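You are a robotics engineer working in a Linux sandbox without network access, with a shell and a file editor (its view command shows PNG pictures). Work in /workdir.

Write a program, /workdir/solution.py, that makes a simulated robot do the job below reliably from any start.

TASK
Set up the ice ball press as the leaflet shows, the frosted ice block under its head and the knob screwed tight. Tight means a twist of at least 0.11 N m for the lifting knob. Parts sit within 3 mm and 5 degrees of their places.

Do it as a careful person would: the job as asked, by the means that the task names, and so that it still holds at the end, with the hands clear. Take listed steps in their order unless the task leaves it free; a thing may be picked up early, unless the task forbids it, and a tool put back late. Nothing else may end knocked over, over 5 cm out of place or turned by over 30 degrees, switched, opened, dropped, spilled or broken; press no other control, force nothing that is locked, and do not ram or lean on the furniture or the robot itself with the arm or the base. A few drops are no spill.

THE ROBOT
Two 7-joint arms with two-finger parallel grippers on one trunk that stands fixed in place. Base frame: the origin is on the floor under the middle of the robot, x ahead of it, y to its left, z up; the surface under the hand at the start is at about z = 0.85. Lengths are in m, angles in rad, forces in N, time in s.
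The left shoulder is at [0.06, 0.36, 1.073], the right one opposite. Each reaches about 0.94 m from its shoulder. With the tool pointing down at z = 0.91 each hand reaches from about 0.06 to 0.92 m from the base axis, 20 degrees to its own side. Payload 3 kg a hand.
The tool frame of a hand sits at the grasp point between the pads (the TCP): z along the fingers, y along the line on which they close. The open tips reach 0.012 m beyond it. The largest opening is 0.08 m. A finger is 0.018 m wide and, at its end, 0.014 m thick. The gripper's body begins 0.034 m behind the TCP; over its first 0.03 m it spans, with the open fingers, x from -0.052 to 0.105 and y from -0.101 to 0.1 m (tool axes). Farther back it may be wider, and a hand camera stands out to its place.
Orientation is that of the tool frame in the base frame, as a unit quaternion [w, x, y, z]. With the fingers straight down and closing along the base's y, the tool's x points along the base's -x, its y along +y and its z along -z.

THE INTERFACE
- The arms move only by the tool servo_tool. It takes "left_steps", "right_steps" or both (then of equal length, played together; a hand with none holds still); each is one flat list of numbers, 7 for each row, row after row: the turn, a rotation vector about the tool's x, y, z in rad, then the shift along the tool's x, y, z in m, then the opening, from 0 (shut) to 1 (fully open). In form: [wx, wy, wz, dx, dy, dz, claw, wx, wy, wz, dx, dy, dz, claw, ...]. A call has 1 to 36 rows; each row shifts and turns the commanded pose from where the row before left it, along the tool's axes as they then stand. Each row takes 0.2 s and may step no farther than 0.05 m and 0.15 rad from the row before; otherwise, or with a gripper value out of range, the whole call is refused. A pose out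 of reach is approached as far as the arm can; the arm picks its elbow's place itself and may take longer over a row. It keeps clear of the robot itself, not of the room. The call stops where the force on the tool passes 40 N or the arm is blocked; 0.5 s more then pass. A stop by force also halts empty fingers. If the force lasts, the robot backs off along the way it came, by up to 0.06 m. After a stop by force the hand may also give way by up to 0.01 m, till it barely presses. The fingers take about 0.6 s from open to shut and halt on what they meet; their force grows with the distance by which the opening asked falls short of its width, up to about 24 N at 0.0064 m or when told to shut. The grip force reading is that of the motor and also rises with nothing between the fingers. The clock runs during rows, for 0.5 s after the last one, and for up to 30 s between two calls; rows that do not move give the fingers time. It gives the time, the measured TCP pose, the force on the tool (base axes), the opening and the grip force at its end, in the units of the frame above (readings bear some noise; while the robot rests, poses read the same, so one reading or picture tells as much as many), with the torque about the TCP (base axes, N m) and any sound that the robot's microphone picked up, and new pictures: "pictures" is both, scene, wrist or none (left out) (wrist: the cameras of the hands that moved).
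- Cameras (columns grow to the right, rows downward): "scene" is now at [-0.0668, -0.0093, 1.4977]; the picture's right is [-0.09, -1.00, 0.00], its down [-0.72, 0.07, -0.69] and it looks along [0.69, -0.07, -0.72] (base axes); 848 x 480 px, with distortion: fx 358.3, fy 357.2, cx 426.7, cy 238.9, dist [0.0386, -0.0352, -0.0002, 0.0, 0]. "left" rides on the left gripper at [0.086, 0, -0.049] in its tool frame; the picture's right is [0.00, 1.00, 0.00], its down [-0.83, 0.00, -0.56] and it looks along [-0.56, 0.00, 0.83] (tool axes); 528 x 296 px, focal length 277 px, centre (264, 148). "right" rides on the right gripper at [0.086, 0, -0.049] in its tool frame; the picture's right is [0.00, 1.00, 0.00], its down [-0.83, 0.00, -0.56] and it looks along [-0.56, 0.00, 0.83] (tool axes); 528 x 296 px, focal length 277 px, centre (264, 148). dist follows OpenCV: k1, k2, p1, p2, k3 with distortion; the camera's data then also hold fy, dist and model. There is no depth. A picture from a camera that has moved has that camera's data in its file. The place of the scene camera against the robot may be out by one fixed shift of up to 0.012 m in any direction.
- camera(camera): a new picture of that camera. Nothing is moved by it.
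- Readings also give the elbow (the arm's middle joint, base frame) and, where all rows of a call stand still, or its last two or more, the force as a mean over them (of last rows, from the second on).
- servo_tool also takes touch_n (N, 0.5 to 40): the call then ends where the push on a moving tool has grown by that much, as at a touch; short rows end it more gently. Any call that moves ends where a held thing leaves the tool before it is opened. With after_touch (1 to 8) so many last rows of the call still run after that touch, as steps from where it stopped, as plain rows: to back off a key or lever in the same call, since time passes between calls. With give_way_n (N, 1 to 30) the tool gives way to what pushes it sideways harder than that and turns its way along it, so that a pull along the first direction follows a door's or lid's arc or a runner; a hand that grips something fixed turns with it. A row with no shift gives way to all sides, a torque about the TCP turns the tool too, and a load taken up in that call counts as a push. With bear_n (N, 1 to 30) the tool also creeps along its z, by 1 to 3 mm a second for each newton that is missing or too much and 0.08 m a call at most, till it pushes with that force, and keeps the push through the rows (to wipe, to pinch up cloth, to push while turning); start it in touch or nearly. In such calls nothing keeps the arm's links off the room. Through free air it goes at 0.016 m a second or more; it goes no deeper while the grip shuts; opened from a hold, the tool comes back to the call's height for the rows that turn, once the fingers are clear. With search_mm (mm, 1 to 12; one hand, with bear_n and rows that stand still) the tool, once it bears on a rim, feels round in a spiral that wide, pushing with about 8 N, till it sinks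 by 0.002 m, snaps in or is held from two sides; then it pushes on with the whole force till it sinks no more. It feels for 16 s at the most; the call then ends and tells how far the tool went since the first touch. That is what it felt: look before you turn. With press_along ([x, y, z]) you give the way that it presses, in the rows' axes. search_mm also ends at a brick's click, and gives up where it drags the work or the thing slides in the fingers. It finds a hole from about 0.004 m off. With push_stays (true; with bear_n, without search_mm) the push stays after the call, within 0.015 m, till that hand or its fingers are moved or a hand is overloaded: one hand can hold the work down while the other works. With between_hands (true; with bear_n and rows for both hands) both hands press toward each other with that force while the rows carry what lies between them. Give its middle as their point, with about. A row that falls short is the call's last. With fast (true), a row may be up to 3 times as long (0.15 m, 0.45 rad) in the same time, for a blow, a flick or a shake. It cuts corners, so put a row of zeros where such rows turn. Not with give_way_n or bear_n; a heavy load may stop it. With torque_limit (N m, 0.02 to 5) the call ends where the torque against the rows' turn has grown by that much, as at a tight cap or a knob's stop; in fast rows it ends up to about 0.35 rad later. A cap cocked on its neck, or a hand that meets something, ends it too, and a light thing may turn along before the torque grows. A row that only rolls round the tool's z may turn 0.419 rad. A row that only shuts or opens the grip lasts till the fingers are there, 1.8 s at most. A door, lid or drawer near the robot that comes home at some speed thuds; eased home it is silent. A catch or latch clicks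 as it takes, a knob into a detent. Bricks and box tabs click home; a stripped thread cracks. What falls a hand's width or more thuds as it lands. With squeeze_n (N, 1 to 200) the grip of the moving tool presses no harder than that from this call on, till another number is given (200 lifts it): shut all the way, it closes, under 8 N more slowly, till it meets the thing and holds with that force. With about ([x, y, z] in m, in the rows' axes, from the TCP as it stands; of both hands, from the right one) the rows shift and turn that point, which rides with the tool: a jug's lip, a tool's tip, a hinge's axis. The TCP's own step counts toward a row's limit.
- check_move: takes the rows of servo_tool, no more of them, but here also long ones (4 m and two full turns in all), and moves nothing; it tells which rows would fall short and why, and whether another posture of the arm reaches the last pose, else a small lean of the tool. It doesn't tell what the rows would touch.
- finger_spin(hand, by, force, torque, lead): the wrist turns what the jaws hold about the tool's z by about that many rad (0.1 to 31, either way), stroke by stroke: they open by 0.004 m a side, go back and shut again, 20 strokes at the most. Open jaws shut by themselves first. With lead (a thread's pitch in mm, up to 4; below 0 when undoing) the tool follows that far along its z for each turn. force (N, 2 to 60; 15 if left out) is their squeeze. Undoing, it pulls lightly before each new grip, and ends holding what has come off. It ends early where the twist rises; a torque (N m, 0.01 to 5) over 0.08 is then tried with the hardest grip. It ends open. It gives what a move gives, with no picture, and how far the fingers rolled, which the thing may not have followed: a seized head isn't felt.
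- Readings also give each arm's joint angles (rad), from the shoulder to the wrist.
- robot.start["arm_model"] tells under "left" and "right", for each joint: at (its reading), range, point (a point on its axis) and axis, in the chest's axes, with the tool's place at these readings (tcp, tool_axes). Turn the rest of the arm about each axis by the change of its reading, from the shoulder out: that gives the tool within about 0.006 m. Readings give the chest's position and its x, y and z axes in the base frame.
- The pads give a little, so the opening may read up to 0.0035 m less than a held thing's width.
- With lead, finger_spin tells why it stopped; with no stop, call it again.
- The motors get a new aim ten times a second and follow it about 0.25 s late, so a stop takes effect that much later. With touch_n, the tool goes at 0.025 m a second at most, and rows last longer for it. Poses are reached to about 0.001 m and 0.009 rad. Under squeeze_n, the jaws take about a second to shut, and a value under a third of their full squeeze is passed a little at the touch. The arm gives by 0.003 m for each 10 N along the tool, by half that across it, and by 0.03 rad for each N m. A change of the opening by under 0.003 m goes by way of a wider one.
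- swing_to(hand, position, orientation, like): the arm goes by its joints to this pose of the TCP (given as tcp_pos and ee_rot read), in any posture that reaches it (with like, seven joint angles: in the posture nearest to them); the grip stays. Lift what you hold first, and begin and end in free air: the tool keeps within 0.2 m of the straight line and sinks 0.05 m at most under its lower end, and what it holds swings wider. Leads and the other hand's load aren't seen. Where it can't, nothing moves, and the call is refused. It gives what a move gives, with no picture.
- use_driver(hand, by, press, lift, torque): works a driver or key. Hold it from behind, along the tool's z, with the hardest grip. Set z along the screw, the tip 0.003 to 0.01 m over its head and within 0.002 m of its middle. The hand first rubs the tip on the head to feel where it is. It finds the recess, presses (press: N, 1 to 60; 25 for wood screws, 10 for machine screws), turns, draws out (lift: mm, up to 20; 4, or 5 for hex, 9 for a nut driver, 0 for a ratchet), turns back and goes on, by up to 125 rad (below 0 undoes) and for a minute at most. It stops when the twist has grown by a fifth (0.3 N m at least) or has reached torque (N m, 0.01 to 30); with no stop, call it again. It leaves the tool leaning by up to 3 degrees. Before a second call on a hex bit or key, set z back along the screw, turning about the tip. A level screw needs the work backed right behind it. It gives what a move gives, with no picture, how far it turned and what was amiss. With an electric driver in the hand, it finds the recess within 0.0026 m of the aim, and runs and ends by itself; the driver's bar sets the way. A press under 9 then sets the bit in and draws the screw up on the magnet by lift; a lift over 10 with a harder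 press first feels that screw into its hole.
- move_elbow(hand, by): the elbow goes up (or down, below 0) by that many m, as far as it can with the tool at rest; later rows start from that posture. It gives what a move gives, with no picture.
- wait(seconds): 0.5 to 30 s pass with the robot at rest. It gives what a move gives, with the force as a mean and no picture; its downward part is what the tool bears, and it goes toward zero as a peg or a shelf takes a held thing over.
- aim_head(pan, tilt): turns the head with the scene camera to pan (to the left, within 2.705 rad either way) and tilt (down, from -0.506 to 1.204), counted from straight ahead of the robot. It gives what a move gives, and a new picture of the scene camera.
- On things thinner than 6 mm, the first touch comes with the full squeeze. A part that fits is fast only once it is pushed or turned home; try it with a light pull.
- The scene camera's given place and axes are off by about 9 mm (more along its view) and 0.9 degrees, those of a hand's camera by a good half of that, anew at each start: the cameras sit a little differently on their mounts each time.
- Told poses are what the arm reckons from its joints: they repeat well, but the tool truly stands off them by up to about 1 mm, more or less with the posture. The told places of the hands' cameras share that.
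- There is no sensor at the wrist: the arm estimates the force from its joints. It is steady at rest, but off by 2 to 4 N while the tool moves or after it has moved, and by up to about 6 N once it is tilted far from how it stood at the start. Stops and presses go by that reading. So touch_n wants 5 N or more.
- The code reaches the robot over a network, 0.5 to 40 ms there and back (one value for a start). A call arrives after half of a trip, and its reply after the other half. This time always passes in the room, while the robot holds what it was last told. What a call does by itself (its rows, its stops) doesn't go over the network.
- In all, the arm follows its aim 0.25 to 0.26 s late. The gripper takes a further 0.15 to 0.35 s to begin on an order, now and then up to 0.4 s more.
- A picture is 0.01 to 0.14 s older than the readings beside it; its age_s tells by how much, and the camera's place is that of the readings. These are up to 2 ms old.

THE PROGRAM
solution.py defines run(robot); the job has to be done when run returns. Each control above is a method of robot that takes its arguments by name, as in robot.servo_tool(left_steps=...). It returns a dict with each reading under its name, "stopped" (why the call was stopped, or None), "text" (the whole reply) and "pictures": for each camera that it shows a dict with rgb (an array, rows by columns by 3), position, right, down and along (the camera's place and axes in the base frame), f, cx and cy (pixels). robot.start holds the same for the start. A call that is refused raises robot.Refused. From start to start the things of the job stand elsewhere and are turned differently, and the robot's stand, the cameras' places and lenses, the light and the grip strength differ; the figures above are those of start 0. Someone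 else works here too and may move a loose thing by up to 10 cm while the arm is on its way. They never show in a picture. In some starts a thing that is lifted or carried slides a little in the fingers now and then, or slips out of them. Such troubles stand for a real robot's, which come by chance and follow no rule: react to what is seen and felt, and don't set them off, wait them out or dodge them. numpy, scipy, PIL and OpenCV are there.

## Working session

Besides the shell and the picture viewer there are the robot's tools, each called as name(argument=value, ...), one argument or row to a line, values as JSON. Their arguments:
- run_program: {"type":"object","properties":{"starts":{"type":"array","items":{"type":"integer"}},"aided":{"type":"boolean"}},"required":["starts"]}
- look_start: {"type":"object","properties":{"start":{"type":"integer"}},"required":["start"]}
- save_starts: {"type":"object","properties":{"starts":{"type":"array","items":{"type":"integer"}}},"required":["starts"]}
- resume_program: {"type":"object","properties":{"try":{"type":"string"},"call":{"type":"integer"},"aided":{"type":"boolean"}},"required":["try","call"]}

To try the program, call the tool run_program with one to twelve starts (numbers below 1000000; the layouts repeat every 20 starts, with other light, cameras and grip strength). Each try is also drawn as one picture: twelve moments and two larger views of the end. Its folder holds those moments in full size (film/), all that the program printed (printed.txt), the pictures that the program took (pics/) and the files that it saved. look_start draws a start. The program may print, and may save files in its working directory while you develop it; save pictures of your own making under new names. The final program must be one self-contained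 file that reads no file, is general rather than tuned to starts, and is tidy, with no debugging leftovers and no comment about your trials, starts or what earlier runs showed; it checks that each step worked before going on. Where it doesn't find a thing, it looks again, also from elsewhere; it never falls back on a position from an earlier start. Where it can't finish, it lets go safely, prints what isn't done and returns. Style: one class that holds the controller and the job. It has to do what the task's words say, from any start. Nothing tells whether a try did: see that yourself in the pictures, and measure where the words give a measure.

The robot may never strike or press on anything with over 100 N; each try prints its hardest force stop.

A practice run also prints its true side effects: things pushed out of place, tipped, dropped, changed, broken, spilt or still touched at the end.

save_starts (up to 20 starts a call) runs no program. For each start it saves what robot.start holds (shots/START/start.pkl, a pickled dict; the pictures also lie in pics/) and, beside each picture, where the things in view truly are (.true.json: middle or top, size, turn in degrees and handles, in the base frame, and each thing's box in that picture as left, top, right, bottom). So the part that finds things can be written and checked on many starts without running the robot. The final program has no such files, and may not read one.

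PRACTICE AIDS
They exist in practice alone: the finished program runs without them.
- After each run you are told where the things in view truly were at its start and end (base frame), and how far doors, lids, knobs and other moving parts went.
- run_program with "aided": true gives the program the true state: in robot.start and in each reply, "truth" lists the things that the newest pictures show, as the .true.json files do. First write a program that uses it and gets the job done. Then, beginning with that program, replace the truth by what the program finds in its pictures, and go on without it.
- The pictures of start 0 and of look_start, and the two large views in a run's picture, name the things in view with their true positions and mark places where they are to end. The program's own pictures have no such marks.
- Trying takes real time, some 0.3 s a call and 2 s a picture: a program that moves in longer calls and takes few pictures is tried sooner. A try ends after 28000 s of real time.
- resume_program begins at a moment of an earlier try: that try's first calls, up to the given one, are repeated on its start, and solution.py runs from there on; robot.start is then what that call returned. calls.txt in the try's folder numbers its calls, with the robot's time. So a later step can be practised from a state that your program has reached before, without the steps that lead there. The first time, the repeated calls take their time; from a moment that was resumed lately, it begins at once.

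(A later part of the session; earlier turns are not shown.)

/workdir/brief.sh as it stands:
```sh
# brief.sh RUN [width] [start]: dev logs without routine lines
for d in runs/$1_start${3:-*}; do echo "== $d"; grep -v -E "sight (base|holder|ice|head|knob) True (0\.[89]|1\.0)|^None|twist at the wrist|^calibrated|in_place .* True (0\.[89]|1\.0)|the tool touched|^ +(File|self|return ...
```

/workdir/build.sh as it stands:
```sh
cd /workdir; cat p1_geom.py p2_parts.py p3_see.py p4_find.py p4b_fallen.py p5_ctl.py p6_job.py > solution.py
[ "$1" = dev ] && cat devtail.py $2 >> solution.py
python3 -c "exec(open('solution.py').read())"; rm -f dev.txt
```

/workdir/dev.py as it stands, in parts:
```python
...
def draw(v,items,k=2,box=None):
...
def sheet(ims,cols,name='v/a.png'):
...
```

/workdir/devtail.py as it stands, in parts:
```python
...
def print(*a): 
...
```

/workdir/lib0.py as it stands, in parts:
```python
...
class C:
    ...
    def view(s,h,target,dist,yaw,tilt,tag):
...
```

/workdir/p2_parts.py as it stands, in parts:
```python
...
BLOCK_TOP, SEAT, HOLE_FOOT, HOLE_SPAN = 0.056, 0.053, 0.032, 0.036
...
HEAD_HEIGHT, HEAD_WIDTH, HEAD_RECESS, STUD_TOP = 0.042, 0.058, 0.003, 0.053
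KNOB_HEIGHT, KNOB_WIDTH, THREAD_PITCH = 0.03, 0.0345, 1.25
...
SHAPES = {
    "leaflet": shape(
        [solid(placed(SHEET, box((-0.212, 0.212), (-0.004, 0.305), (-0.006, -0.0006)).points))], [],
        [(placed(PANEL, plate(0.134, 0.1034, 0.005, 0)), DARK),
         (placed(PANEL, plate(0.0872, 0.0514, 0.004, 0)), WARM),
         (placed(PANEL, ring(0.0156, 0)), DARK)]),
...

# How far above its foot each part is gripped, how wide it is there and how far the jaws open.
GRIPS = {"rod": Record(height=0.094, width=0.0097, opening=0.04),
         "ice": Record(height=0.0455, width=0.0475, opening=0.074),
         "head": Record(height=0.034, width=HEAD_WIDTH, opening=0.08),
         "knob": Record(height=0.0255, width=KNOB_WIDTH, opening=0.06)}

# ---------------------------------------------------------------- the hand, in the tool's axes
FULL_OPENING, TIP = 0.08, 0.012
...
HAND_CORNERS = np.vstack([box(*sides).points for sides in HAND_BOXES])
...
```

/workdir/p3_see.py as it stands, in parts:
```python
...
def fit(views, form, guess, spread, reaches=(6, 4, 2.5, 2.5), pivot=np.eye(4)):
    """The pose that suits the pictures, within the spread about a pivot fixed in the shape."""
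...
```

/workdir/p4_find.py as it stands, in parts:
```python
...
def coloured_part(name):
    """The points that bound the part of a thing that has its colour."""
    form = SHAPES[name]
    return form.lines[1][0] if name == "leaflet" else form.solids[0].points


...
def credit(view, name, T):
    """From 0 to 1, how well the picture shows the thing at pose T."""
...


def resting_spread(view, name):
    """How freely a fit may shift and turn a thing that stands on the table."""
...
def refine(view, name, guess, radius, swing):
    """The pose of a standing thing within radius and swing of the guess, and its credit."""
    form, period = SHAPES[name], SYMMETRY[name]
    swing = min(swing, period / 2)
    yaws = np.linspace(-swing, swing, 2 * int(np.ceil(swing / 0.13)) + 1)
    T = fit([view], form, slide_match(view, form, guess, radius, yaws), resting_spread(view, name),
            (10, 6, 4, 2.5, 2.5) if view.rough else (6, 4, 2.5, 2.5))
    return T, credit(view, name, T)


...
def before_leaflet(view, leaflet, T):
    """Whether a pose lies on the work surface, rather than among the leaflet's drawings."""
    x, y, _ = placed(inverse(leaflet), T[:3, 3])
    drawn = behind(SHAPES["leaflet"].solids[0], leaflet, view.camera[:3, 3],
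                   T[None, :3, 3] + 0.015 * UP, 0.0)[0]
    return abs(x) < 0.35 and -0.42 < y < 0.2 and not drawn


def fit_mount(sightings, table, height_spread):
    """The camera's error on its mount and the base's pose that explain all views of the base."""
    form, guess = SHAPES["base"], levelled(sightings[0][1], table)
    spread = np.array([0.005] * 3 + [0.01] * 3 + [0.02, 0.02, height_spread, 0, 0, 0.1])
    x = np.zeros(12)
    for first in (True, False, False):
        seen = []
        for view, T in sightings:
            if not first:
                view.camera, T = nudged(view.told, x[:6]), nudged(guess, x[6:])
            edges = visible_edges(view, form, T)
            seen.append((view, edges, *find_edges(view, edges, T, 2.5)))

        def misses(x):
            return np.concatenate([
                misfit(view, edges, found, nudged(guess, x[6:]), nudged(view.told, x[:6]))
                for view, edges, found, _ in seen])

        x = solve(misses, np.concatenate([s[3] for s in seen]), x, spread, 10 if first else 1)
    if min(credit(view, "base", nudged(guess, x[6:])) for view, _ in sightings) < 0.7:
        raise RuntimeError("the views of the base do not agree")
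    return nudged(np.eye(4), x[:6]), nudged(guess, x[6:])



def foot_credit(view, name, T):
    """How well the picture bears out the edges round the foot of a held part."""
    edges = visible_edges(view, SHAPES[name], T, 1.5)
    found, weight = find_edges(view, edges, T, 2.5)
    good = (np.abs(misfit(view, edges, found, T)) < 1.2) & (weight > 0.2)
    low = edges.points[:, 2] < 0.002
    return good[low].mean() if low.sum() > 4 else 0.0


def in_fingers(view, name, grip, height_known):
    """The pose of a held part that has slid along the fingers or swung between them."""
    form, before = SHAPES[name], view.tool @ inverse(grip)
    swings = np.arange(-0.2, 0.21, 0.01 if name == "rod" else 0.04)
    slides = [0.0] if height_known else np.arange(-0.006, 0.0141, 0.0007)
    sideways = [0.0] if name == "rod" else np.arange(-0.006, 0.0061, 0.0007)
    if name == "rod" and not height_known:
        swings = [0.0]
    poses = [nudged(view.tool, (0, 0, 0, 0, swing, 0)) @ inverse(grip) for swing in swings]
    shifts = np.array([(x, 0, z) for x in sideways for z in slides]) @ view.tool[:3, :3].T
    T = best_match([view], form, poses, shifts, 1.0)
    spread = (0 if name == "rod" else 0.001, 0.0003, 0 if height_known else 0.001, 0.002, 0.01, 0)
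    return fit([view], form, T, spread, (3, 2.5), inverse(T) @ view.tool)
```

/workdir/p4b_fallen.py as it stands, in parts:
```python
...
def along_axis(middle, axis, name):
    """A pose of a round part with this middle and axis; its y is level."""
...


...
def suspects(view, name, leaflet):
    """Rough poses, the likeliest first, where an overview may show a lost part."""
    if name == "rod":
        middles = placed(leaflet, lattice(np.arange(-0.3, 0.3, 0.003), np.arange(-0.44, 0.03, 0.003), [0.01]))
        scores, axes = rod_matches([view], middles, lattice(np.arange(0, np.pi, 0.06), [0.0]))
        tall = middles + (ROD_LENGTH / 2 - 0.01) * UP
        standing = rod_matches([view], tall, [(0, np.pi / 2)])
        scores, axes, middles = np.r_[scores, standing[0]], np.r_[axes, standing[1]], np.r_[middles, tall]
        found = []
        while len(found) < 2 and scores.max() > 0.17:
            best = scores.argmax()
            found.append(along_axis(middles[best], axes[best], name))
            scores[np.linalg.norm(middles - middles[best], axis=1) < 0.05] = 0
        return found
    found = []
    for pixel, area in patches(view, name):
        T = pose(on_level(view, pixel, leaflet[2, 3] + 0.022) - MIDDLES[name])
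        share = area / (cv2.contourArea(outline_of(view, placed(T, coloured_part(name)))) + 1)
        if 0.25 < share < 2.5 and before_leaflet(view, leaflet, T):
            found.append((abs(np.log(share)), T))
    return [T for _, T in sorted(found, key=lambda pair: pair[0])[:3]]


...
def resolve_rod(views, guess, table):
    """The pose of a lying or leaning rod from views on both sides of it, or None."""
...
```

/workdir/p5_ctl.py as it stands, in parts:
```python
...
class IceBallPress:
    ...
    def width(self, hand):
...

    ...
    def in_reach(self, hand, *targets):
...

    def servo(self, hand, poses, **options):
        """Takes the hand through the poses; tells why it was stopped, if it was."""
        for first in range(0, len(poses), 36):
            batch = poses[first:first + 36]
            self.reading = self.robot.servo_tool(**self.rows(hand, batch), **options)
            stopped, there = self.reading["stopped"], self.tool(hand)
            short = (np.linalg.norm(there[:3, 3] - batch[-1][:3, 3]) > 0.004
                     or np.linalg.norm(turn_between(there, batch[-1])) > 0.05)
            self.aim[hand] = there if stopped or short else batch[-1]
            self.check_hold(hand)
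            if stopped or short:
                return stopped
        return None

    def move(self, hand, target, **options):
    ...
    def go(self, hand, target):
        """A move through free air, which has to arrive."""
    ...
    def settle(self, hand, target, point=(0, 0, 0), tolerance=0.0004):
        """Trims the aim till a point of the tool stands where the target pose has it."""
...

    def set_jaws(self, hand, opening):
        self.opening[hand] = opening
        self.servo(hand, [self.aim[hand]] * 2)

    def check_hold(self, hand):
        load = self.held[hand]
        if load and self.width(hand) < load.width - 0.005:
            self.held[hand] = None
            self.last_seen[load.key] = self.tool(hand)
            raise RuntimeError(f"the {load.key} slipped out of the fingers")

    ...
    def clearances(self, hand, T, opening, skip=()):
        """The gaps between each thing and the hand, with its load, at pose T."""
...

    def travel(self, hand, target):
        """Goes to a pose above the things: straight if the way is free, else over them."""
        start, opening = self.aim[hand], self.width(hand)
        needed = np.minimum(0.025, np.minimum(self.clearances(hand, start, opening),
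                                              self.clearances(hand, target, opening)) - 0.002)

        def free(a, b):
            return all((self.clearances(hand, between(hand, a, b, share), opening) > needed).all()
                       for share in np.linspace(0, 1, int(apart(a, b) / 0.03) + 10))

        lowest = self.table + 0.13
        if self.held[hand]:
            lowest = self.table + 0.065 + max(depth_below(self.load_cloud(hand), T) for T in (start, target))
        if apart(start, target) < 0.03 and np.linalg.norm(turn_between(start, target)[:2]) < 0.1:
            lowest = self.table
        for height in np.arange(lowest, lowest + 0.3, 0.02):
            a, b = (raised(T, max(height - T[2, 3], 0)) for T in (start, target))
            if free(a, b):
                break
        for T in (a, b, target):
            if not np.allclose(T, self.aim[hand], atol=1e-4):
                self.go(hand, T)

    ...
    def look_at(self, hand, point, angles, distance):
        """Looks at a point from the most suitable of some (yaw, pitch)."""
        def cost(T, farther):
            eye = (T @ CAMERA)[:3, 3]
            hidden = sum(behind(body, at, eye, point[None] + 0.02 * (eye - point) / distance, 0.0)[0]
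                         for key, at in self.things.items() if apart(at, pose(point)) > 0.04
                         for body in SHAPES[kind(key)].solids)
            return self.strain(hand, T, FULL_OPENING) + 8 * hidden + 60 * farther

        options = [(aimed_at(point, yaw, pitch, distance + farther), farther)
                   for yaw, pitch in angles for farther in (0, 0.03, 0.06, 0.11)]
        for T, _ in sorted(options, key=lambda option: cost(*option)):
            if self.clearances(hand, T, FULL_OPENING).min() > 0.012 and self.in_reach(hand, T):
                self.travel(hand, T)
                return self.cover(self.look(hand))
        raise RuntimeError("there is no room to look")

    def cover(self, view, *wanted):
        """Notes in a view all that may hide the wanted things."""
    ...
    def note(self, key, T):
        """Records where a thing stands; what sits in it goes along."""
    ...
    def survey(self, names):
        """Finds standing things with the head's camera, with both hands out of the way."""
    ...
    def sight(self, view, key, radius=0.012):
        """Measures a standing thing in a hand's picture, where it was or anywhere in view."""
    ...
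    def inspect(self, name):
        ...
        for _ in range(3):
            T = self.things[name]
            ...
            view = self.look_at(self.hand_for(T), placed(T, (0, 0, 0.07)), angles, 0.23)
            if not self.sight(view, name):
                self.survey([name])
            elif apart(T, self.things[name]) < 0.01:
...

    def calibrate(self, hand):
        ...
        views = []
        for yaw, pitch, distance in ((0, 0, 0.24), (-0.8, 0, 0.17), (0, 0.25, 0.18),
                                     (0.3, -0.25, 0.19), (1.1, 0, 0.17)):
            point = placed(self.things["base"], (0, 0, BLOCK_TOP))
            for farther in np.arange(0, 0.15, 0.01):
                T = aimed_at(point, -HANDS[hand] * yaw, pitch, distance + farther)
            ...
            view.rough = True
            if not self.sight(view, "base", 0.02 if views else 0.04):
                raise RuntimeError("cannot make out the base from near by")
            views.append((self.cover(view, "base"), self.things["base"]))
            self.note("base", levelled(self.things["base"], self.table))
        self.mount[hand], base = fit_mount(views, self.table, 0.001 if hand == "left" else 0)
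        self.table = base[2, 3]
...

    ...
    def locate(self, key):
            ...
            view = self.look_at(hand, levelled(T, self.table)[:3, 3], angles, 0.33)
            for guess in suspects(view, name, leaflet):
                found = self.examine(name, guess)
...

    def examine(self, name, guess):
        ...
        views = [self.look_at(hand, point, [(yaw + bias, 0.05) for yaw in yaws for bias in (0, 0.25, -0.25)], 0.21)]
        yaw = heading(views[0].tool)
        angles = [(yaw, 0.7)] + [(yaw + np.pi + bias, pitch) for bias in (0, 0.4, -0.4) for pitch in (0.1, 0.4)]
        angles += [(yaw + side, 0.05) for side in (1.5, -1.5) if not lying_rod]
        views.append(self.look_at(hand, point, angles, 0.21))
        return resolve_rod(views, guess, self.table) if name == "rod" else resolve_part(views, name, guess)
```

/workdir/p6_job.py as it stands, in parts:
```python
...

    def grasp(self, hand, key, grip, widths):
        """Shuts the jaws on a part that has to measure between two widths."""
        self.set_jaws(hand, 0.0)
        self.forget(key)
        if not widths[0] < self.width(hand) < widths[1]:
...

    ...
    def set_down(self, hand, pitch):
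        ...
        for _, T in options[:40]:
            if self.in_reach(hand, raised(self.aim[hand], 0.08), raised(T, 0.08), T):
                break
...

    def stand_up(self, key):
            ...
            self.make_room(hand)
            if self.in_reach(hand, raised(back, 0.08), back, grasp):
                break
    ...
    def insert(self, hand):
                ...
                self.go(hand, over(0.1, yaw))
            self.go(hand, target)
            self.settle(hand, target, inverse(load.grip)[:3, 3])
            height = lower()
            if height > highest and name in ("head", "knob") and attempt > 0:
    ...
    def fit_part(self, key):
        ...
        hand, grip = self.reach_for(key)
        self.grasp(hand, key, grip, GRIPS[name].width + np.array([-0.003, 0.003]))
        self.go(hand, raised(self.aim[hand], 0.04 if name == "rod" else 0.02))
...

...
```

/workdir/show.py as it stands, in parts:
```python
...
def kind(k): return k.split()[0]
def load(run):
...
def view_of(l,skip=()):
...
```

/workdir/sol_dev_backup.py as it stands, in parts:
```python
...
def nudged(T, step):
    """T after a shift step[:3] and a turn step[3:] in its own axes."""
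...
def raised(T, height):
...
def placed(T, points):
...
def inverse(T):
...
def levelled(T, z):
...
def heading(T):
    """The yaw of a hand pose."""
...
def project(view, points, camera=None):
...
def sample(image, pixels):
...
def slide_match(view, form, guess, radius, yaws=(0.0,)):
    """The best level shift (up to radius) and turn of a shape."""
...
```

```bash
cd /workdir && python3 - <<'E'
def sub(f,*pairs):
    s=open(f).read()
    for a,b in pairs:
        assert s.count(a)==1,(f,a,s.count(a))
        s=s.replace(a,b)
    open(f,'w').write(s)
sub('p2_parts.py',
('''# How far above its foot each part is gripped, how wide it is there and how far the jaws open.
GRIPS = {"rod": Record(height=0.094, width=0.0097, opening=0.04),
         "ice": Record(height=0.0455, width=0.0475, opening=0.074),
         "head": Record(height=0.034, width=HEAD_WIDTH, opening=0.08),
         "knob": Record(height=0.0255, width=KNOB_WIDTH, opening=0.06)}
''','''# How far above its foot each part is gripped, how wide it is there, how far the jaws open
# and how hard they press while it is carried (N): light parts are not pinched needlessly.
FIRM = 200
GRIPS = {"rod": Record(height=0.094, width=0.0097, opening=0.04, squeeze=6),
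         "ice": Record(height=0.0455, width=0.0475, opening=0.074, squeeze=10),
         "head": Record(height=0.034, width=HEAD_WIDTH, opening=0.08, squeeze=FIRM),
         "knob": Record(height=0.0255, width=KNOB_WIDTH, opening=0.06, squeeze=6)}
'''))
sub('p4_find.py',
('''    T = fit([view], form, slide_match(view, form, guess, radius, yaws), resting_spread(view, name),
            (10, 6, 4, 2.5, 2.5) if view.rough else (6, 4, 2.5, 2.5))
    return T, credit(view, name, T)
''','''    reaches = (14, 10, 6, 4, 2.5, 2.5) if view.rough else (6, 4, 2.5, 2.5)
    fits = [fit([view], form, start, resting_spread(view, name), reaches)
            for start in (slide_match(view, form, guess, radius, yaws), guess)]
    return max(((T, credit(view, name, T)) for T in fits), key=lambda pair: pair[1])
'''),
("return abs(x) < 0.35 and -0.42 < y < 0.2 and not drawn","return abs(x) < 0.29 and -0.37 < y < 0.2 and not drawn"),
("    form, before = SHAPES[name], view.tool @ inverse(grip)\n","    form = SHAPES[name]\n"),
("(x[6:])\n\n\n\ndef foot_credit" if False else "nudged(guess, x[6:])\n\n\n\ndef","nudged(guess, x[6:])\n\n\ndef"))
sub('p4b_fallen.py',("np.arange(-0.3, 0.3, 0.003), np.arange(-0.44, 0.03, 0.003)","np.arange(-0.28, 0.28, 0.003), np.arange(-0.37, 0.03, 0.003)"))
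sub('p5_ctl.py',
('''    def set_jaws(self, hand, opening):
        self.opening[hand] = opening
        self.servo(hand, [self.aim[hand]] * 2)
''','''    def set_jaws(self, hand, opening, squeeze=FIRM):
        self.opening[hand] = opening
        self.servo(hand, [self.aim[hand]] * 2, squeeze_n=squeeze)
'''),
('''        if load and self.width(hand) < load.width - 0.005:
''','''        if load and (self.width(hand) < load.width - 0.005 or "left the tool" in (self.reading["stopped"] or "")):
'''),
('''    def travel(self, hand, target):
''','''    def in_bounds(self, T):
        """Whether a hand pose keeps over the work surface, away from all that stands beside it."""
        return np.abs(placed(inverse(self.things["leaflet"]) @ T, HAND_CORNERS)[:, 0]).max() < 0.35

    def travel(self, hand, target):
'''),
("if self.clearances(hand, T, FULL_OPENING).min() > 0.012 and self.in_reach(hand, T):",
 "if self.in_bounds(T) and self.clearances(hand, T, FULL_OPENING).min() > 0.012 and self.in_reach(hand, T):"),
('''        raise RuntimeError("there is no room to look")
''','''        return None
'''),
('''"""Looks at a point from the most suitable of some (yaw, pitch)."""''','''"""Looks at a point from the most suitable of some (yaw, pitch), if there is room."""'''),
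('''            if not self.sight(view, name):
                self.survey([name])''','''            if not (view and self.sight(view, name)):
                self.survey([name])'''),
("for guess in suspects(view, name, leaflet):","for guess in suspects(view, name, leaflet) if view else ():"),
('''        yaw = heading(views[0].tool)
''','''        if not views[0]:
            return None
        yaw = heading(views[0].tool)
'''),
('''        return resolve_rod(views, guess, self.table) if''','''        if not views[1]:
            return None
        return resolve_rod(views, guess, self.table) if'''),
('''            point = placed(self.things["base"], (0, 0, BLOCK_TOP))
''','''            point = placed(self.things["base"], (0, 0, 0.04))
'''),
('''((0, 0, 0.24), (-0.8, 0, 0.17), (0, 0.25, 0.18),
                                     (0.3, -0.25, 0.19), (1.1, 0, 0.17)):''','''((0, 0, 0.25), (-0.8, 0, 0.185), (0, 0.25, 0.195),
                                     (0.3, -0.25, 0.205), (1.1, 0, 0.185)):'''),
('''            if not self.sight(view, "base", 0.02 if views else 0.04):
                raise RuntimeError("cannot make out the base from near by")
            views.append((self.cover(view, "base"), self.things["base"]))
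            self.note("base", levelled(self.things["base"], self.table))
''','''            before = self.things["base"]
            if self.sight(view, "base", 0.02 if views else 0.04) and credit(view, "base", self.things["base"]) > 0.75:
                views.append((self.cover(view, "base"), self.things["base"]))
                before = levelled(self.things["base"], self.table)
            self.note("base", before)
        if len(views) < 4:
            raise RuntimeError("cannot make out the base from near by")
'''))
sub('p6_job.py',
('''    def grasp(self, hand, key, grip, widths):
        """Shuts the jaws on a part that has to measure between two widths."""
        self.set_jaws(hand, 0.0)
''','''    def grasp(self, hand, key, grip, widths, squeeze=FIRM):
        """Shuts the jaws on a part that has to measure between two widths."""
        self.set_jaws(hand, 0.0, squeeze)
'''),
("GRIPS[name].width + np.array([-0.003, 0.003]))","GRIPS[name].width + np.array([-0.003, 0.003]), GRIPS[name].squeeze)"),
('''            self.go(hand, target)
            self.settle(''','''            self.go(hand, target)
            self.set_jaws(hand, 0.0)
            self.settle('''),
("            if self.in_reach(hand, raised(back, 0.08), back, grasp):","            if self.in_bounds(back) and self.in_reach(hand, raised(back, 0.08), back, grasp):"),
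("            if self.in_reach(hand, raised(self.aim[hand], 0.08), raised(T, 0.08), T):","            if self.in_bounds(T) and self.in_reach(hand, raised(self.aim[hand], 0.08), raised(T, 0.08), T):"))
open('sub.py','w').write('''def sub(f,*pairs):
    s=open(f).read()
    for a,b in pairs:
        assert s.count(a)==1,(f,a,s.count(a))
        s=s.replace(a,b)
    open(f,'w').write(s)
''')
E
cat > t15.py <<'E'
exec(open('/workdir/show.py').read())
L=load('19:13')
for i in (1,2,3,4,9,14,20):
    l=L[i]; v=view_of(l,['base']); v.rough=True
    T,c=refine(v,'base',l['things']['base'],.02,.15); print(i,round(c,2),T[:3,3])
E
python3 t15.py; sh build.sh dev
```

```text
1 0.98 [0.4538 0.0158 0.8632]
2 0.99 [0.4559 0.0113 0.8639]
3 1.0 [0.4571 0.0154 0.8649]
4 0.91 [0.4509 0.0185 0.8613]
9 0.93 [0.4509 0.0184 0.8616]
14 0.96 [0.4512 0.0184 0.8615]
20 0.96 [0.4513 0.0184 0.8619]
```

run_program(
  starts=[7,8,13],
  aided=true,
)

```text
start 7: the program ran to its end; ended at 542 s after 271 calls; force stops 0; side effects: none; picture: runs/023_start7/film.png
truly, at the start (base frame, m): ice press base middle [0.514, 0.076, 0.878], turned 148.0 degrees; guide rod middle [0.478, 0.245, 0.913], turned -96.0 degrees; guide rod middle [0.538, 0.239, 0.913], turned -96.0 degrees; frosted ice block middle [0.402, 0.224, 0.872], turned 168.0 degrees; press head middle [0.511, -0.16, 0.876], turned -118.0 degrees; lifting knob middle [0.582, -0.06, 0.865], turned 142.0 degrees; rod holder middle [0.508, 0.242, 0.865], turned -96.0 degrees; leaflet middle [0.749, 0.03, 0.983], turned -90.0 degrees; mug middle [0.398, -0.4, 0.957], turned -120.0 degrees; kettle lid middle [0.659, -0.465, 1.125], turned to -0.0 degrees (shut 0.0, open 82.0); kettle middle [0.658, -0.493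, 1.024], turned -90.0 degrees; kettle base middle [0.658, -0.462, 0.921], turned -90.0 degrees
truly, at the end (base frame, m): ice press base middle [0.514, 0.076, 0.878], turned 148.0 degrees; guide rod middle [0.483, 0.095, 0.937], turned 159.0 degrees; guide rod middle [0.544, 0.057, 0.937], turned 158.0 degrees; frosted ice block middle [0.513, 0.076, 0.925], turned 150.0 degrees; press head middle [0.513, 0.076, 0.97], turned 147.0 degrees; lifting knob middle [0.513, 0.076, 1.001], turned 46.0 degrees; mug middle [0.398, -0.4, 0.957], turned -120.0 degrees; rod holder middle [0.508, 0.242, 0.865], turned -96.0 degrees; kettle switch middle [0.561, -0.517, 0.948], turned to 0.0 degrees (shut 0.0, open 14.0); kettle middle [0.658, -0.493, 1.024], turned -90.0 degrees; kettle base middle [0.658, -0.462, 0.921], turned -90.0 degrees; mug middle [0.438, -0.7, 0.957], turned -70.0 degrees
truly, parts that move: kettle lid turns from 0 (shut) to 82 (open) degrees: -0 at the start, -0 to -0 on the way, -0 at the end; kettle switch turns from 0 (shut) to 14 (open) degrees: 0 at the start, 0 to 0 on the way, 0 at the end

start 8: the program ran to its end; ended at 805 s after 368 calls; force stops 1, the hardest at 40 N; side effects: none; picture: runs/023_start8/film.png
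truly, at the start (base frame, m): ice press base middle [0.567, 0.003, 0.878], turned -177.0 degrees; guide rod middle [0.466, 0.221, 0.913], turned -92.0 degrees; guide rod middle [0.526, 0.219, 0.913], turned -92.0 degrees; frosted ice block middle [0.494, 0.143, 0.872], turned -50.0 degrees; press head middle [0.409, 0.007, 0.876], turned 127.0 degrees; lifting knob middle [0.511, -0.109, 0.865], turned 26.0 degrees; kettle lid middle [0.709, -0.415, 1.125], turned to -0.0 degrees (shut 0.0, open 82.0); rod holder middle [0.496, 0.22, 0.865], turned -92.0 degrees; leaflet middle [0.796, 0.061, 0.983], turned -90.0 degrees; kettle middle [0.708, -0.443, 1.024], turned -90.0 degrees; mug middle [0.448, -0.35, 0.957], turned -120.0 degrees; kettle base middle [0.708, -0.412, 0.921], turned -90.0 degrees; kettle switch middle [0.612, -0.467, 0.948], turned to 0.0 degrees (shut 0.0, open 14.0)
truly, at the end (base frame, m): ice press base middle [0.567, 0.003, 0.878], turned -177.0 degrees; guide rod middle [0.531, 0.001, 0.937], turned -166.0 degrees; guide rod middle [0.603, 0.004, 0.937], turned -153.0 degrees; frosted ice block middle [0.567, 0.002, 0.925], turned 31.0 degrees; press head middle [0.567, 0.003, 0.97], turned -179.0 degrees; lifting knob middle [0.567, 0.003, 1.001], turned 48.0 degrees; mug middle [0.448, -0.35, 0.957], turned -120.0 degrees; kettle lid middle [0.709, -0.415, 1.125], turned to -0.0 degrees (shut 0.0, open 82.0); rod holder middle [0.496, 0.22, 0.865], turned -92.0 degrees; kettle switch middle [0.612, -0.467, 0.948], turned to 0.0 degrees (shut 0.0, open 14.0); kettle middle [0.708, -0.443, 1.024], turned -90.0 degrees; mug middle [0.488, -0.65, 0.957], turned -70.0 degrees; kettle base middle [0.708, -0.412, 0.921], turned -90.0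 degrees
truly, parts that move: kettle lid turns from 0 (shut) to 82 (open) degrees: -0 at the start, -0 to -0 on the way, -0 at the end; kettle switch turns from 0 (shut) to 14 (open) degrees: 0 at the start, 0 to 0 on the way, 0 at the end; under counter fridge door turns from 0 (shut) to 112 (open) degrees: 0 at the start, 0 to 0 on the way, 0 at the end

start 13: the program ran to its end; ended at 543 s after 294 calls; force stops 0; side effects: none; picture: runs/023_start13/film.png
truly, at the start (base frame, m): ice press base middle [0.46, 0.016, 0.878], turned 177.0 degrees; guide rod middle [0.482, 0.142, 0.913], turned -74.0 degrees; guide rod middle [0.54, 0.158, 0.913], turned -74.0 degrees; frosted ice block middle [0.423, 0.238, 0.872], turned 57.0 degrees; press head middle [0.56, -0.123, 0.876], turned -96.0 degrees; lifting knob middle [0.451, -0.115, 0.865], turned 93.0 degrees; kettle lid middle [0.659, -0.465, 1.125], turned to -0.0 degrees (shut 0.0, open 82.0); kettle middle [0.658, -0.493, 1.024], turned -90.0 degrees; leaflet middle [0.723, 0.076, 0.983], turned -88.0 degrees; rod holder middle [0.511, 0.15, 0.865], turned -74.0 degrees; kettle base middle [0.658, -0.462, 0.921], turned -90.0 degrees; mug middle [0.398, -0.4, 0.957], turned -120.0 degrees; kettle switch middle [0.562, -0.517, 0.948], turned to 0.0 degrees (shut 0.0, open 14.0)
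truly, at the end (base frame, m): ice press base middle [0.46, 0.016, 0.878], turned 177.0 degrees; guide rod middle [0.496, 0.014, 0.937], turned -150.0 degrees; guide rod middle [0.424, 0.018, 0.937], turned -150.0 degrees; frosted ice block middle [0.459, 0.016, 0.925], turned 46.0 degrees; press head middle [0.46, 0.016, 0.97], turned -5.0 degrees; lifting knob middle [0.46, 0.016, 1.001], turned 131.0 degrees; mug middle [0.398, -0.4, 0.957], turned -120.0 degrees; kettle switch middle [0.562, -0.517, 0.948], turned to 0.0 degrees (shut 0.0, open 14.0); kettle middle [0.658, -0.493, 1.024], turned -90.0 degrees; rod holder middle [0.511, 0.15, 0.865], turned -74.0 degrees; kettle base middle [0.658, -0.462, 0.921], turned -90.0 degrees; mug middle [0.438, -0.7, 0.957], turned -70.0 degrees
truly, parts that move: kettle lid turns from 0 (shut) to 82 (open) degrees: -0 at the start, -0 to -0 on the way, -0 at the end; kettle switch turns from 0 (shut) to 14 (open) degrees: 0 at the start, 0 to 0 on the way, 0 at the end
```

```bash
cd /workdir; sh brief.sh 023 165 '*' 60 | grep -v "gauge .* \[1\.[6-9][0-9]*, [12]\.[0-9]*\]"
```

```text
== runs/023_start13
rod 1 height 0.1
rod 2 height 0.0
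Trouble: the ice slipped out of the fingers
#21 in_place rod 1 True 0.70 [1.4, -0.9, -0.8] 2.3
#21 in_place ice False 0.00 [2.1, 2.1, 0.4] 2.3
#24 examine ice guess [425.5, 238.7, 872.0] -> err [-0.1, 0.0, 0.5] 0.0 tilt 0.1/0 truth [([0.424, 0.239, 0.872], 0)]
  [137 servo_tool t=185.8] ['stopped in row 8 (left hand): the held thing left the tool; the commanded pose is now the measured one']
Trouble: the ice slipped out of the fingers
#27 in_place ice False 0.00 [2.4, 2.4, 1.4] -0.0
#30 examine ice guess [430.4, 215.2, 872.0] -> err [-0.1, 0.0, 0.3] 0.0 tilt 0.5/0 truth [([0.429, 0.216, 0.872], 0)]
Trouble: the ice is no longer between the fingers
#33 in_place rod 1 True 0.79 [1.1, -0.5, -0.3] 4.6
#33 in_place ice False 0.00 [2.3, 2.0, 2.1] 2.3
ice height -0.1
head height 0.5
#46 r gauge knob 1.00 [2.0, 2.0] err [-0.4, -0.3, -0.2] 13.7 tilt 0.3/0 true in tool [-0.3, -0.5, 10.2] tilt 0
knob height 7.6
The press is set up and the knob is tight.
== runs/023_start7
#13 l gauge rod 1 0.86 [0.93, 0.96] err [-0.5, -0.1, -1.0] 0.0 tilt 0.1/0 true in tool [0.4, 0.4, 38.2] tilt 0
rod 1 height -0.2
#17 l gauge rod 2 1.00 [1.0, 1.0] err [-1.2, -0.6, -0.8] 0.0 tilt 0.2/0 true in tool [1.1, 0.7, 38.3] tilt 0
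rod 2 height -0.2
ice height 0.5
  [147 servo_tool t=202.9] ['heard: thud', 'stopped in row 14 (left hand): the held thing left the tool; the commanded pose is now the measured one']
Trouble: the head slipped out of the fingers
#25 in_place head False 0.00 [-0.0, 2.0, -0.6] -2.4
#28 examine head guess [518.6, -69.5, 871.5] -> err [0.3, -0.0, -0.2] 0.2 tilt 0.6/0 truth [([0.513, -0.066, 0.876], 0)]
Trouble: the right hand met something on its way down
#30 in_place head False 0.00 [-0.7, -2.8, -0.7] 6.6
head height 0.3
knob height 10.9
knob height 7.9
The press is set up and the knob is tight.
== runs/023_start8
  [54 servo_tool t=76.7] ['stopped in row 4 (left hand): the held thing left the tool; the commanded pose is now the measured one']
Trouble: the rod 1 slipped out of the fingers
#13 in_place rod 1 False 0.35 [0.3, -1.8, 1.2] 4.6
rod 1 height -0.1
  [100 servo_tool t=140.0] ['stopped in row 14 (left hand): the held thing left the tool; the commanded pose is now the measured one']
Trouble: the rod 2 slipped out of the fingers
#21 in_place rod 2 False 0.30 [1.1, -2.0, -1.0] 4.6
#25 examine rod guess [659.5, 126.9, 859.2] -> err [-2.5, 7.9, -1.8] 0.0 tilt 96.9/90 truth [([0.531, 0.001, 0.937], 0), ([0.671, 0.112, 0.855], 90)]
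Trouble: the left hand met something on its way down
#26 in_place rod 2 False 0.35 [0.3, -1.6, 0.2] -2.3
Trouble: the left hand met something on its way down
#27 in_place rod 2 False 0.23 [1.0, -2.1, -0.9] -2.3
set down left pitch -0.13 yaw -0.60 [625.7, 239.2, 935.9] elbow [0.2119, 0.3578, 1.362]
#31 examine rod guess [634.3, 243.7, 859.2] -> err [3.3, 3.7, -0.8] 0.0 tilt 90.0/90 truth [([0.531, 0.001, 0.937], 0), ([0.63, 0.24, 0.855], 90)]
  [203 servo_tool t=362.9] ['stopped in row 16 (left hand): the force on the tool passed its limit at 40 N (the readings are from after the stop); the commanded pose
Trouble: the fingers missed the rod 2
#32 in_place rod 2 False 0.25 [1.7, -2.2, -0.1] 4.6
#36 examine rod guess [565.0, 282.0, 859.2] -> err [3.0, 4.0, -0.8] 0.0 tilt 90.0/90 truth [([0.531, 0.001, 0.937], 0), ([0.545, 0.289, 0.855], 90)]
set down left pitch 1.52 yaw -3.00 [450.1, -92.1, 988.2] elbow [0.21, 0.2231, 1.329]
#37 r sight rod 2 True 0.89 err [1.0, 0.4, -0.8] 0.0 tilt 0.0/180
rod 2 height -0.2
ice height 1.0
head height 0.2
knob height 7.9
The press is set up and the knob is tight.
```

```bash
cd /workdir && sed -n 132,138p runs/023_start13/calls.txt | tr '\n' ';'; sed -n 50,55p runs/023_start8/calls.txt | tr '\n' ';'; cat > solution.py <<'E'
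import numpy as np
def run(robot):
    hand='left'
    name='frosted ice block' if robot.start['truth'] and robot.start.get('time',0) is None or True else ''
    def rep(r):
        t=[(x['name'][:7],x['centre'],x['tilt']) for x in r.get('truth') or [] if x['name'] in ('frosted ice block','guide rod')]
        print(r.get('time'),r.get(hand+'_tcp_pos'),r.get(hand+'_grip_width'),r.get(hand+'_finger_force'),(r.get('stopped') or '')[:60],t)
    def up(h,**k):
        n=int(h/.02)+1; s=np.arange(n+1)/n; s=np.diff(s*s*(3-2*s))*h
        return robot.servo_tool(**{hand+'_steps':[float(v) for d in s for v in (0,0,0,0,0,-d,0)]},**k)
    r=robot.servo_tool(**{hand+'_steps':[0]*14},squeeze_n=200); rep(r); ice=r['left_grip_width']>.03
    rep(up(.02 if ice else .04))
    rep(up(.15 if ice else .036))
    rep(robot.servo_tool(**{hand+'_steps':[0]*7},pictures='scene'))
E
```

```text
132 177.4 s servo_tool;133 178.4 s wait;134 178.4 s camera;135 181.6 s servo_tool;136 182.5 s servo_tool;137 185.8 s servo_tool;138 187.5 s servo_tool;50 69.7 s camera;51 73.0 s servo_tool;52 74.7 s servo_tool;53 75.6 s servo_tool;54 76.7 s servo_tool;55 78.0 s servo_tool;
```

resume_program(
  try="023_start13",
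  call=134,
  aided=true,
)

```text
start 13: the program ran to its end; ended at 184 s after 4 calls; force stops 0; side effects: none; picture: runs/024_start13/film.png
truly, at the start (base frame, m): ice press base middle [0.46, 0.016, 0.878], turned 177.0 degrees; guide rod middle [0.482, 0.142, 0.913], turned -74.0 degrees; guide rod middle [0.54, 0.158, 0.913], turned -74.0 degrees; frosted ice block middle [0.423, 0.238, 0.872], turned 57.0 degrees; press head middle [0.56, -0.123, 0.876], turned -96.0 degrees; lifting knob middle [0.451, -0.115, 0.865], turned 93.0 degrees; kettle lid middle [0.659, -0.465, 1.125], turned to -0.0 degrees (shut 0.0, open 82.0); kettle middle [0.658, -0.493, 1.024], turned -90.0 degrees; leaflet middle [0.723, 0.076, 0.983], turned -88.0 degrees; rod holder middle [0.511, 0.15, 0.865], turned -74.0 degrees; kettle base middle [0.658, -0.462, 0.921], turned -90.0 degrees; mug middle [0.398, -0.4, 0.957], turned -120.0 degrees; kettle switch middle [0.562, -0.517, 0.948], turned to 0.0 degrees (shut 0.0, open 14.0)
truly, at the end (base frame, m): ice press base middle [0.46, 0.016, 0.878], turned 177.0 degrees; guide rod middle [0.496, 0.014, 0.937], turned -153.0 degrees; guide rod middle [0.424, 0.018, 0.937], turned -153.0 degrees; frosted ice block middle [0.422, 0.206, 0.872], turned 66.0 degrees; press head middle [0.56, -0.123, 0.876], turned -96.0 degrees; lifting knob middle [0.451, -0.115, 0.865], turned 93.0 degrees; mug middle [0.398, -0.4, 0.957], turned -120.0 degrees; rod holder middle [0.511, 0.15, 0.865], turned -74.0 degrees; kettle switch middle [0.562, -0.517, 0.948], turned to 0.0 degrees (shut 0.0, open 14.0); leaflet middle [0.723, 0.076, 0.983], turned -88.0 degrees; kettle middle [0.658, -0.493, 1.024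], turned -90.0 degrees; kettle base middle [0.658, -0.462, 0.921], turned -90.0 degrees; mug middle [0.438, -0.7, 0.957], turned -70.0 degrees
truly, parts that move: kettle lid turns from 0 (shut) to 82 (open) degrees: -0 at the start, -0 to -0 on the way, -0 at the end; kettle switch turns from 0 (shut) to 14 (open) degrees: 0 at the start, 0 to 0 on the way, 0 at the end
180.4 [0.4244, 0.2389, 0.8955] 0.047 27.5  [('guide r', [0.496, 0.014, 0.937], 0), ('guide r', [0.424, 0.018, 0.937], 0), ('frosted', [0.424, 0.239, 0.872], 0)]
181.3 [0.424, 0.2393, 0.9146] 0.047 27.6  [('guide r', [0.496, 0.014, 0.937], 0), ('guide r', [0.424, 0.018, 0.937], 0), ('frosted', [0.423, 0.239, 0.891], 0)]
183.7 [0.4244, 0.2397, 1.0643] 0.0 20.8 stopped in row 8 (left hand): the held thing left the tool;  [('guide r', [0.496, 0.014, 0.937], 0), ('guide r', [0.424, 0.018, 0.937], 0), ('frosted', [0.422, 0.206, 0.872], 0)]
184.4 [0.4243, 0.2397, 1.0641] 0.0 20.8  [('guide r', [0.496, 0.014, 0.937], 0), ('guide r', [0.424, 0.018, 0.937], 0), ('frosted', [0.422, 0.206, 0.872], 0)]
```

```bash
cd /workdir && sh build.sh dev; python3 - <<'E'
exec(open('/workdir/show.py').read())
ims=[]
for r,idx in (('23:8',(24,25,30,31,35,36)),('23:13',(31,32)),('23:7',(29,))):
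    L=load(r)
    for i in idx:
        l=L[i]; 
        if not l['fits']: l['fits']=[('ice',l['things']['ice'])]
        v=view_of(l,[n for n,_ in l['fits']])
        im=draw(v,[(SHAPES[kind(n)],T) for n,T in l['fits']],1).copy(); cv2.putText(im,f"{r} {i}",(3,12),0,.45,(255,255,0)); ims.append(im)
        if r=='23:8' and i in(25,31,36):
            t=[t for t in l['truth'] if t['name']=='guide rod' and t['tilt']>60][0]; T=l['fits'][0][1]
            print(i,t,placed(inverse(T),t['centre']),T[:3,2])
sheet(ims,3)
E
```

```text
25 {'name': 'guide rod', 'centre': [0.671, 0.112, 0.855], 'size': [0.01, 0.01, 0.11], 'yaw': -153.0, 'tilt': 90, 'foot_top_z': [0.848, 0.862]} [-0.0007  0.0008  0.0466] [-0.3859  0.9147 -0.1197]
31 {'name': 'guide rod', 'centre': [0.63, 0.24, 0.855], 'size': [0.01, 0.01, 0.11], 'yaw': -125.0, 'tilt': 90, 'foot_top_z': [0.849, 0.861]} [-0.0008  0.0049  0.0557] [-0.8244  0.566   0.    ]
36 {'name': 'guide rod', 'centre': [0.545, 0.289, 0.855], 'size': [0.01, 0.01, 0.11], 'yaw': -125.0, 'tilt': 90, 'foot_top_z': [0.848, 0.862]} [-0.0008  0.005   0.0551] [-0.813   0.5823  0.    ]
```

View /workdir/v/a.png

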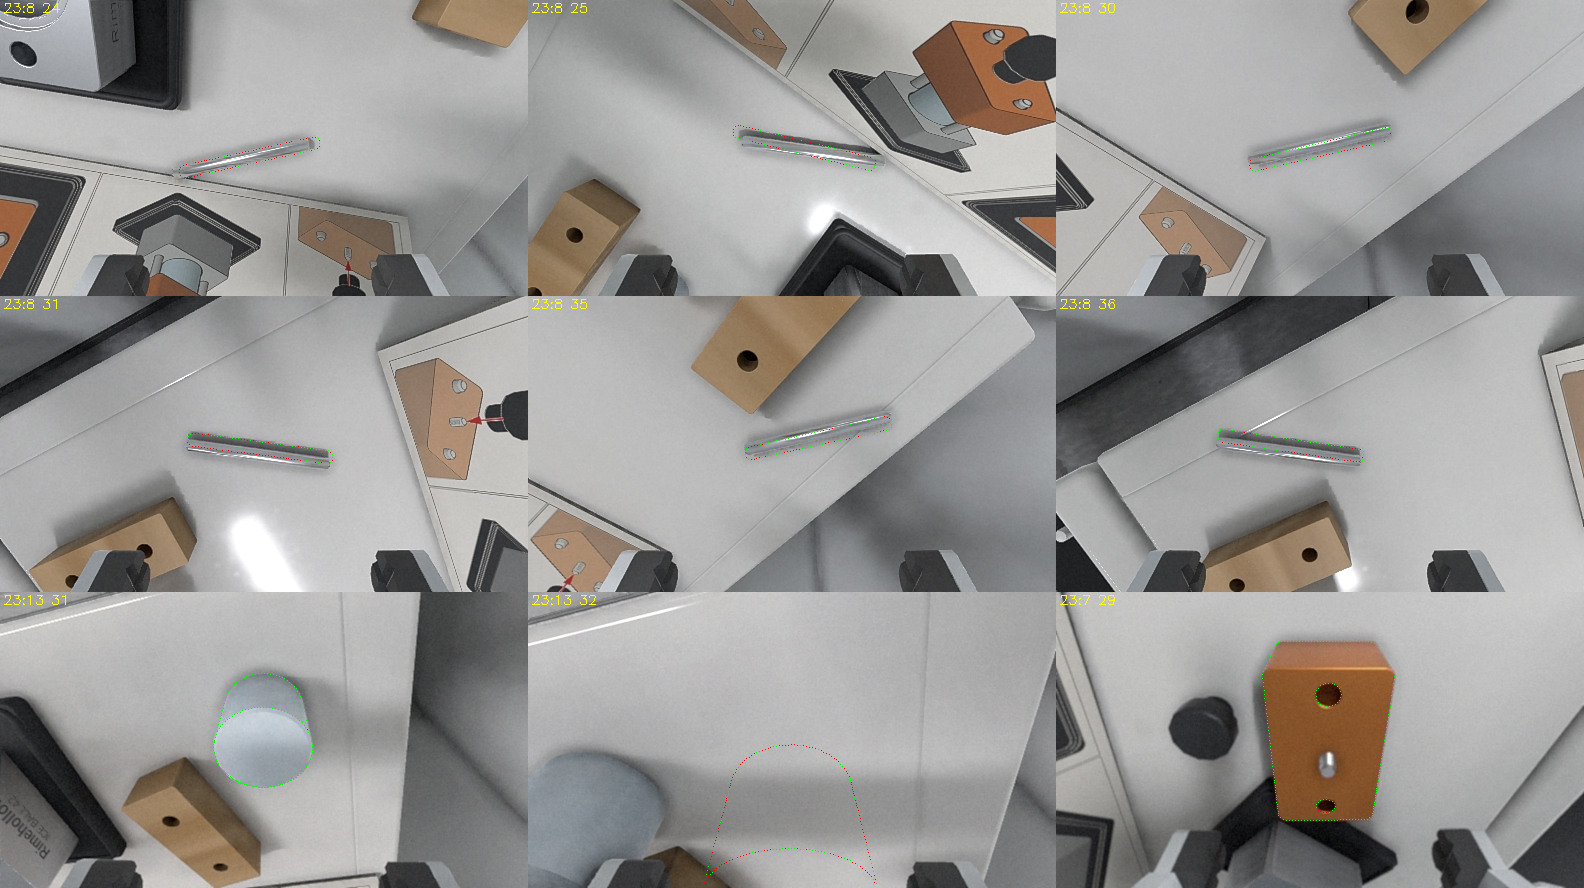

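```bash
cd /workdir && grep -n -E "^\s+\[(1[3-9][0-9]|20[0-9]) " runs/023_start8/dev.txt | cut -c1-330; sed -n 200,207p runs/023_start8/calls.txt | tr '\n' ';'; python3 - <<'E'
exec(open('/workdir/show.py').read())
L=load('23:8'); ims=[]
for i in (24,25,30,31,35,36):
    l=L[i]; v=view_of(l)
    t=[t for t in l['truth'] if t['name']=='guide rod' and t['tilt']>60][0]
    a=np.radians(t['yaw']+90); T=along_axis(np.array(t['centre']),np.array([np.cos(a),np.sin(a),0]),'rod')
    c=project(v,np.array(t['centre'])).round().astype(int)
    ims.append(draw(v,[(SHAPES['rod'],T)],3,(c[0]-85,c[1]-32,c[0]+85,c[1]+32)))
sheet(ims,3)
E
```

```text
43:  [203 servo_tool t=362.9] ['stopped in row 16 (left hand): the force on the tool passed its limit at 40 N (the readings are from after the stop); the commanded pose is now the me']
200 353.5 s servo_tool;201 358.1 s servo_tool;202 359.0 s servo_tool;203 362.9 s servo_tool;204 363.7 s servo_tool;205 365.0 s servo_tool;206 366.3 s servo_tool;207 367.4 s servo_tool;
```

View /workdir/v/a.png

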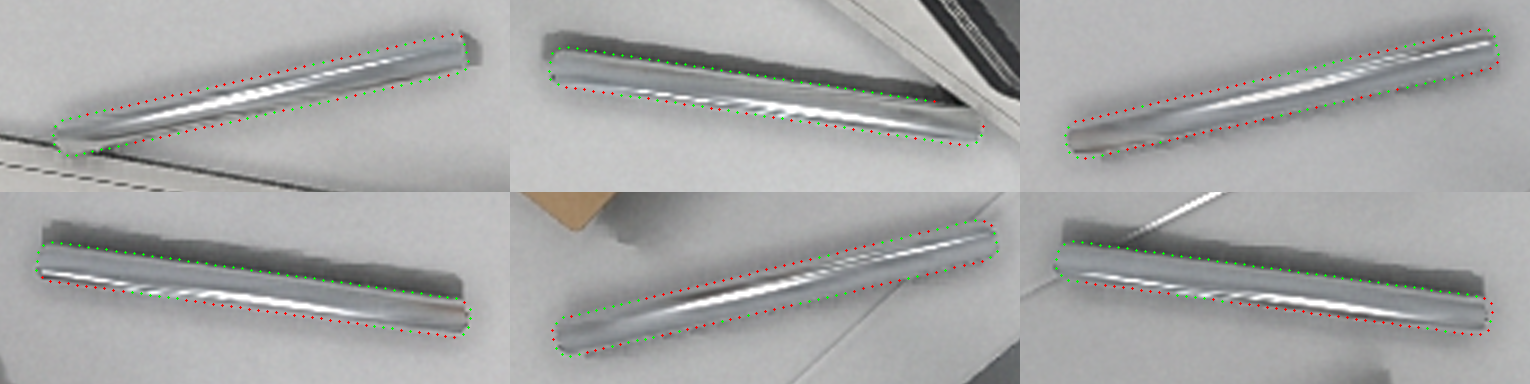

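```bash
cd /workdir && cat > t16.py <<'E'
exec(open('/workdir/show.py').read())
import itertools
for r,idx in (('23:8',(24,25,30,31)),('12:0',(26,30)),('12:3',(26,28)),('12:5',(22,24))):
    L=load(r)
    for i in idx:
        l=L[i]; v=view_of(l)
        t=[t for t in l['truth'] if t['name']=='guide rod' and t['tilt']>60][0]
        a=np.radians(t['yaw']+90); ax=np.array([np.cos(a),np.sin(a),0]); c=np.array(t['centre'])
        ac=np.cross(ax,c-v.camera[:3,3]); ac/=np.linalg.norm(ac); ac*=np.sign(ac@np.cross(UP,ax))
        P=c+np.linspace(-.045,.045,60)[:,None,None]*ax+(np.arange(-14,15,2)*.001)[:,None]*ac
        px=project(v,P); g=sample(v.gray,px).mean(0); w=sample(v.warm,px).mean(0)
        print(r,i,t['tilt'],'g',' '.join('%3.0f'%x for x in g*100)); print('          w',' '.join('%3.0f'%x for x in w/g*1000))
E
python3 t16.py
```

```text
23:8 24 90 g 104 101  94  85  80  84  96 102  70  75  83  87  91  94  95
          w  -0  -1  -4  -6 -16 -29 -32 -22 -26  10   0   2   5   8  11
23:8 25 90 g 109 106 101  94  90  81 119  73  74  79  34  41  96 100 102
          w  -5  -5  -6  -9 -14 -56 -23 -46  -6 -12  -2  -3  -2  -1  -0
23:8 30 90 g  96  93  86  78  72  78  81  86  74  71  68  83  91  95  97
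          w -12 -12 -13 -19 -23 -36 -39 -37 -58 -39 -21 -15 -13 -12 -11
23:8 31 90 g 100  98  92  86  81  80 107  73  73  77  34  43  59  92  97
          w  -7  -8 -10 -12 -19 -42 -28 -64 -52 -28 -15 -12 -15  -9 -10
12:0 26 90 g  89  90  88  81  80  97 108  84  81  71  38  54  80  99 103
          w  -3  -3  -4  -8 -14 -24 -14  -6  52  21  37  45  35  31  31
12:0 30 90 g  85  87  86  81  76  84 103  82  82  73  36  53  77  97 101
          w  -5  -4  -6  -9 -12 -35 -19 -12  49  22  72  68  52  45  47
12:3 26 110 g  60  73  76  75  79  81  81  80  81  81  79  78  75  73  75
          w  94  45  37  36  17   7  11  21  18  23  31  36  37  38  32
12:3 28 110 g  54  71  77  78  82  83  83  81  82  81  79  78  75  75  78
          w 108  55  47  44  35  17  17  21  22  27  31  30  31  29  24
12:5 22 90 g  96  91  81  62  44  68  74  86  89  99  71  68  70  71  72
          w  17  14  19  25  18  13  31  -8 -24 -19 -13  -0  -1  -2  -5
12:5 24 90 g  98  94  84  59  38  69  76  86  88  98  74  71  74  75  77
          w   5   9  10  12   9  -1  20 -12 -33 -19 -16  -4  -8 -10  -8
```

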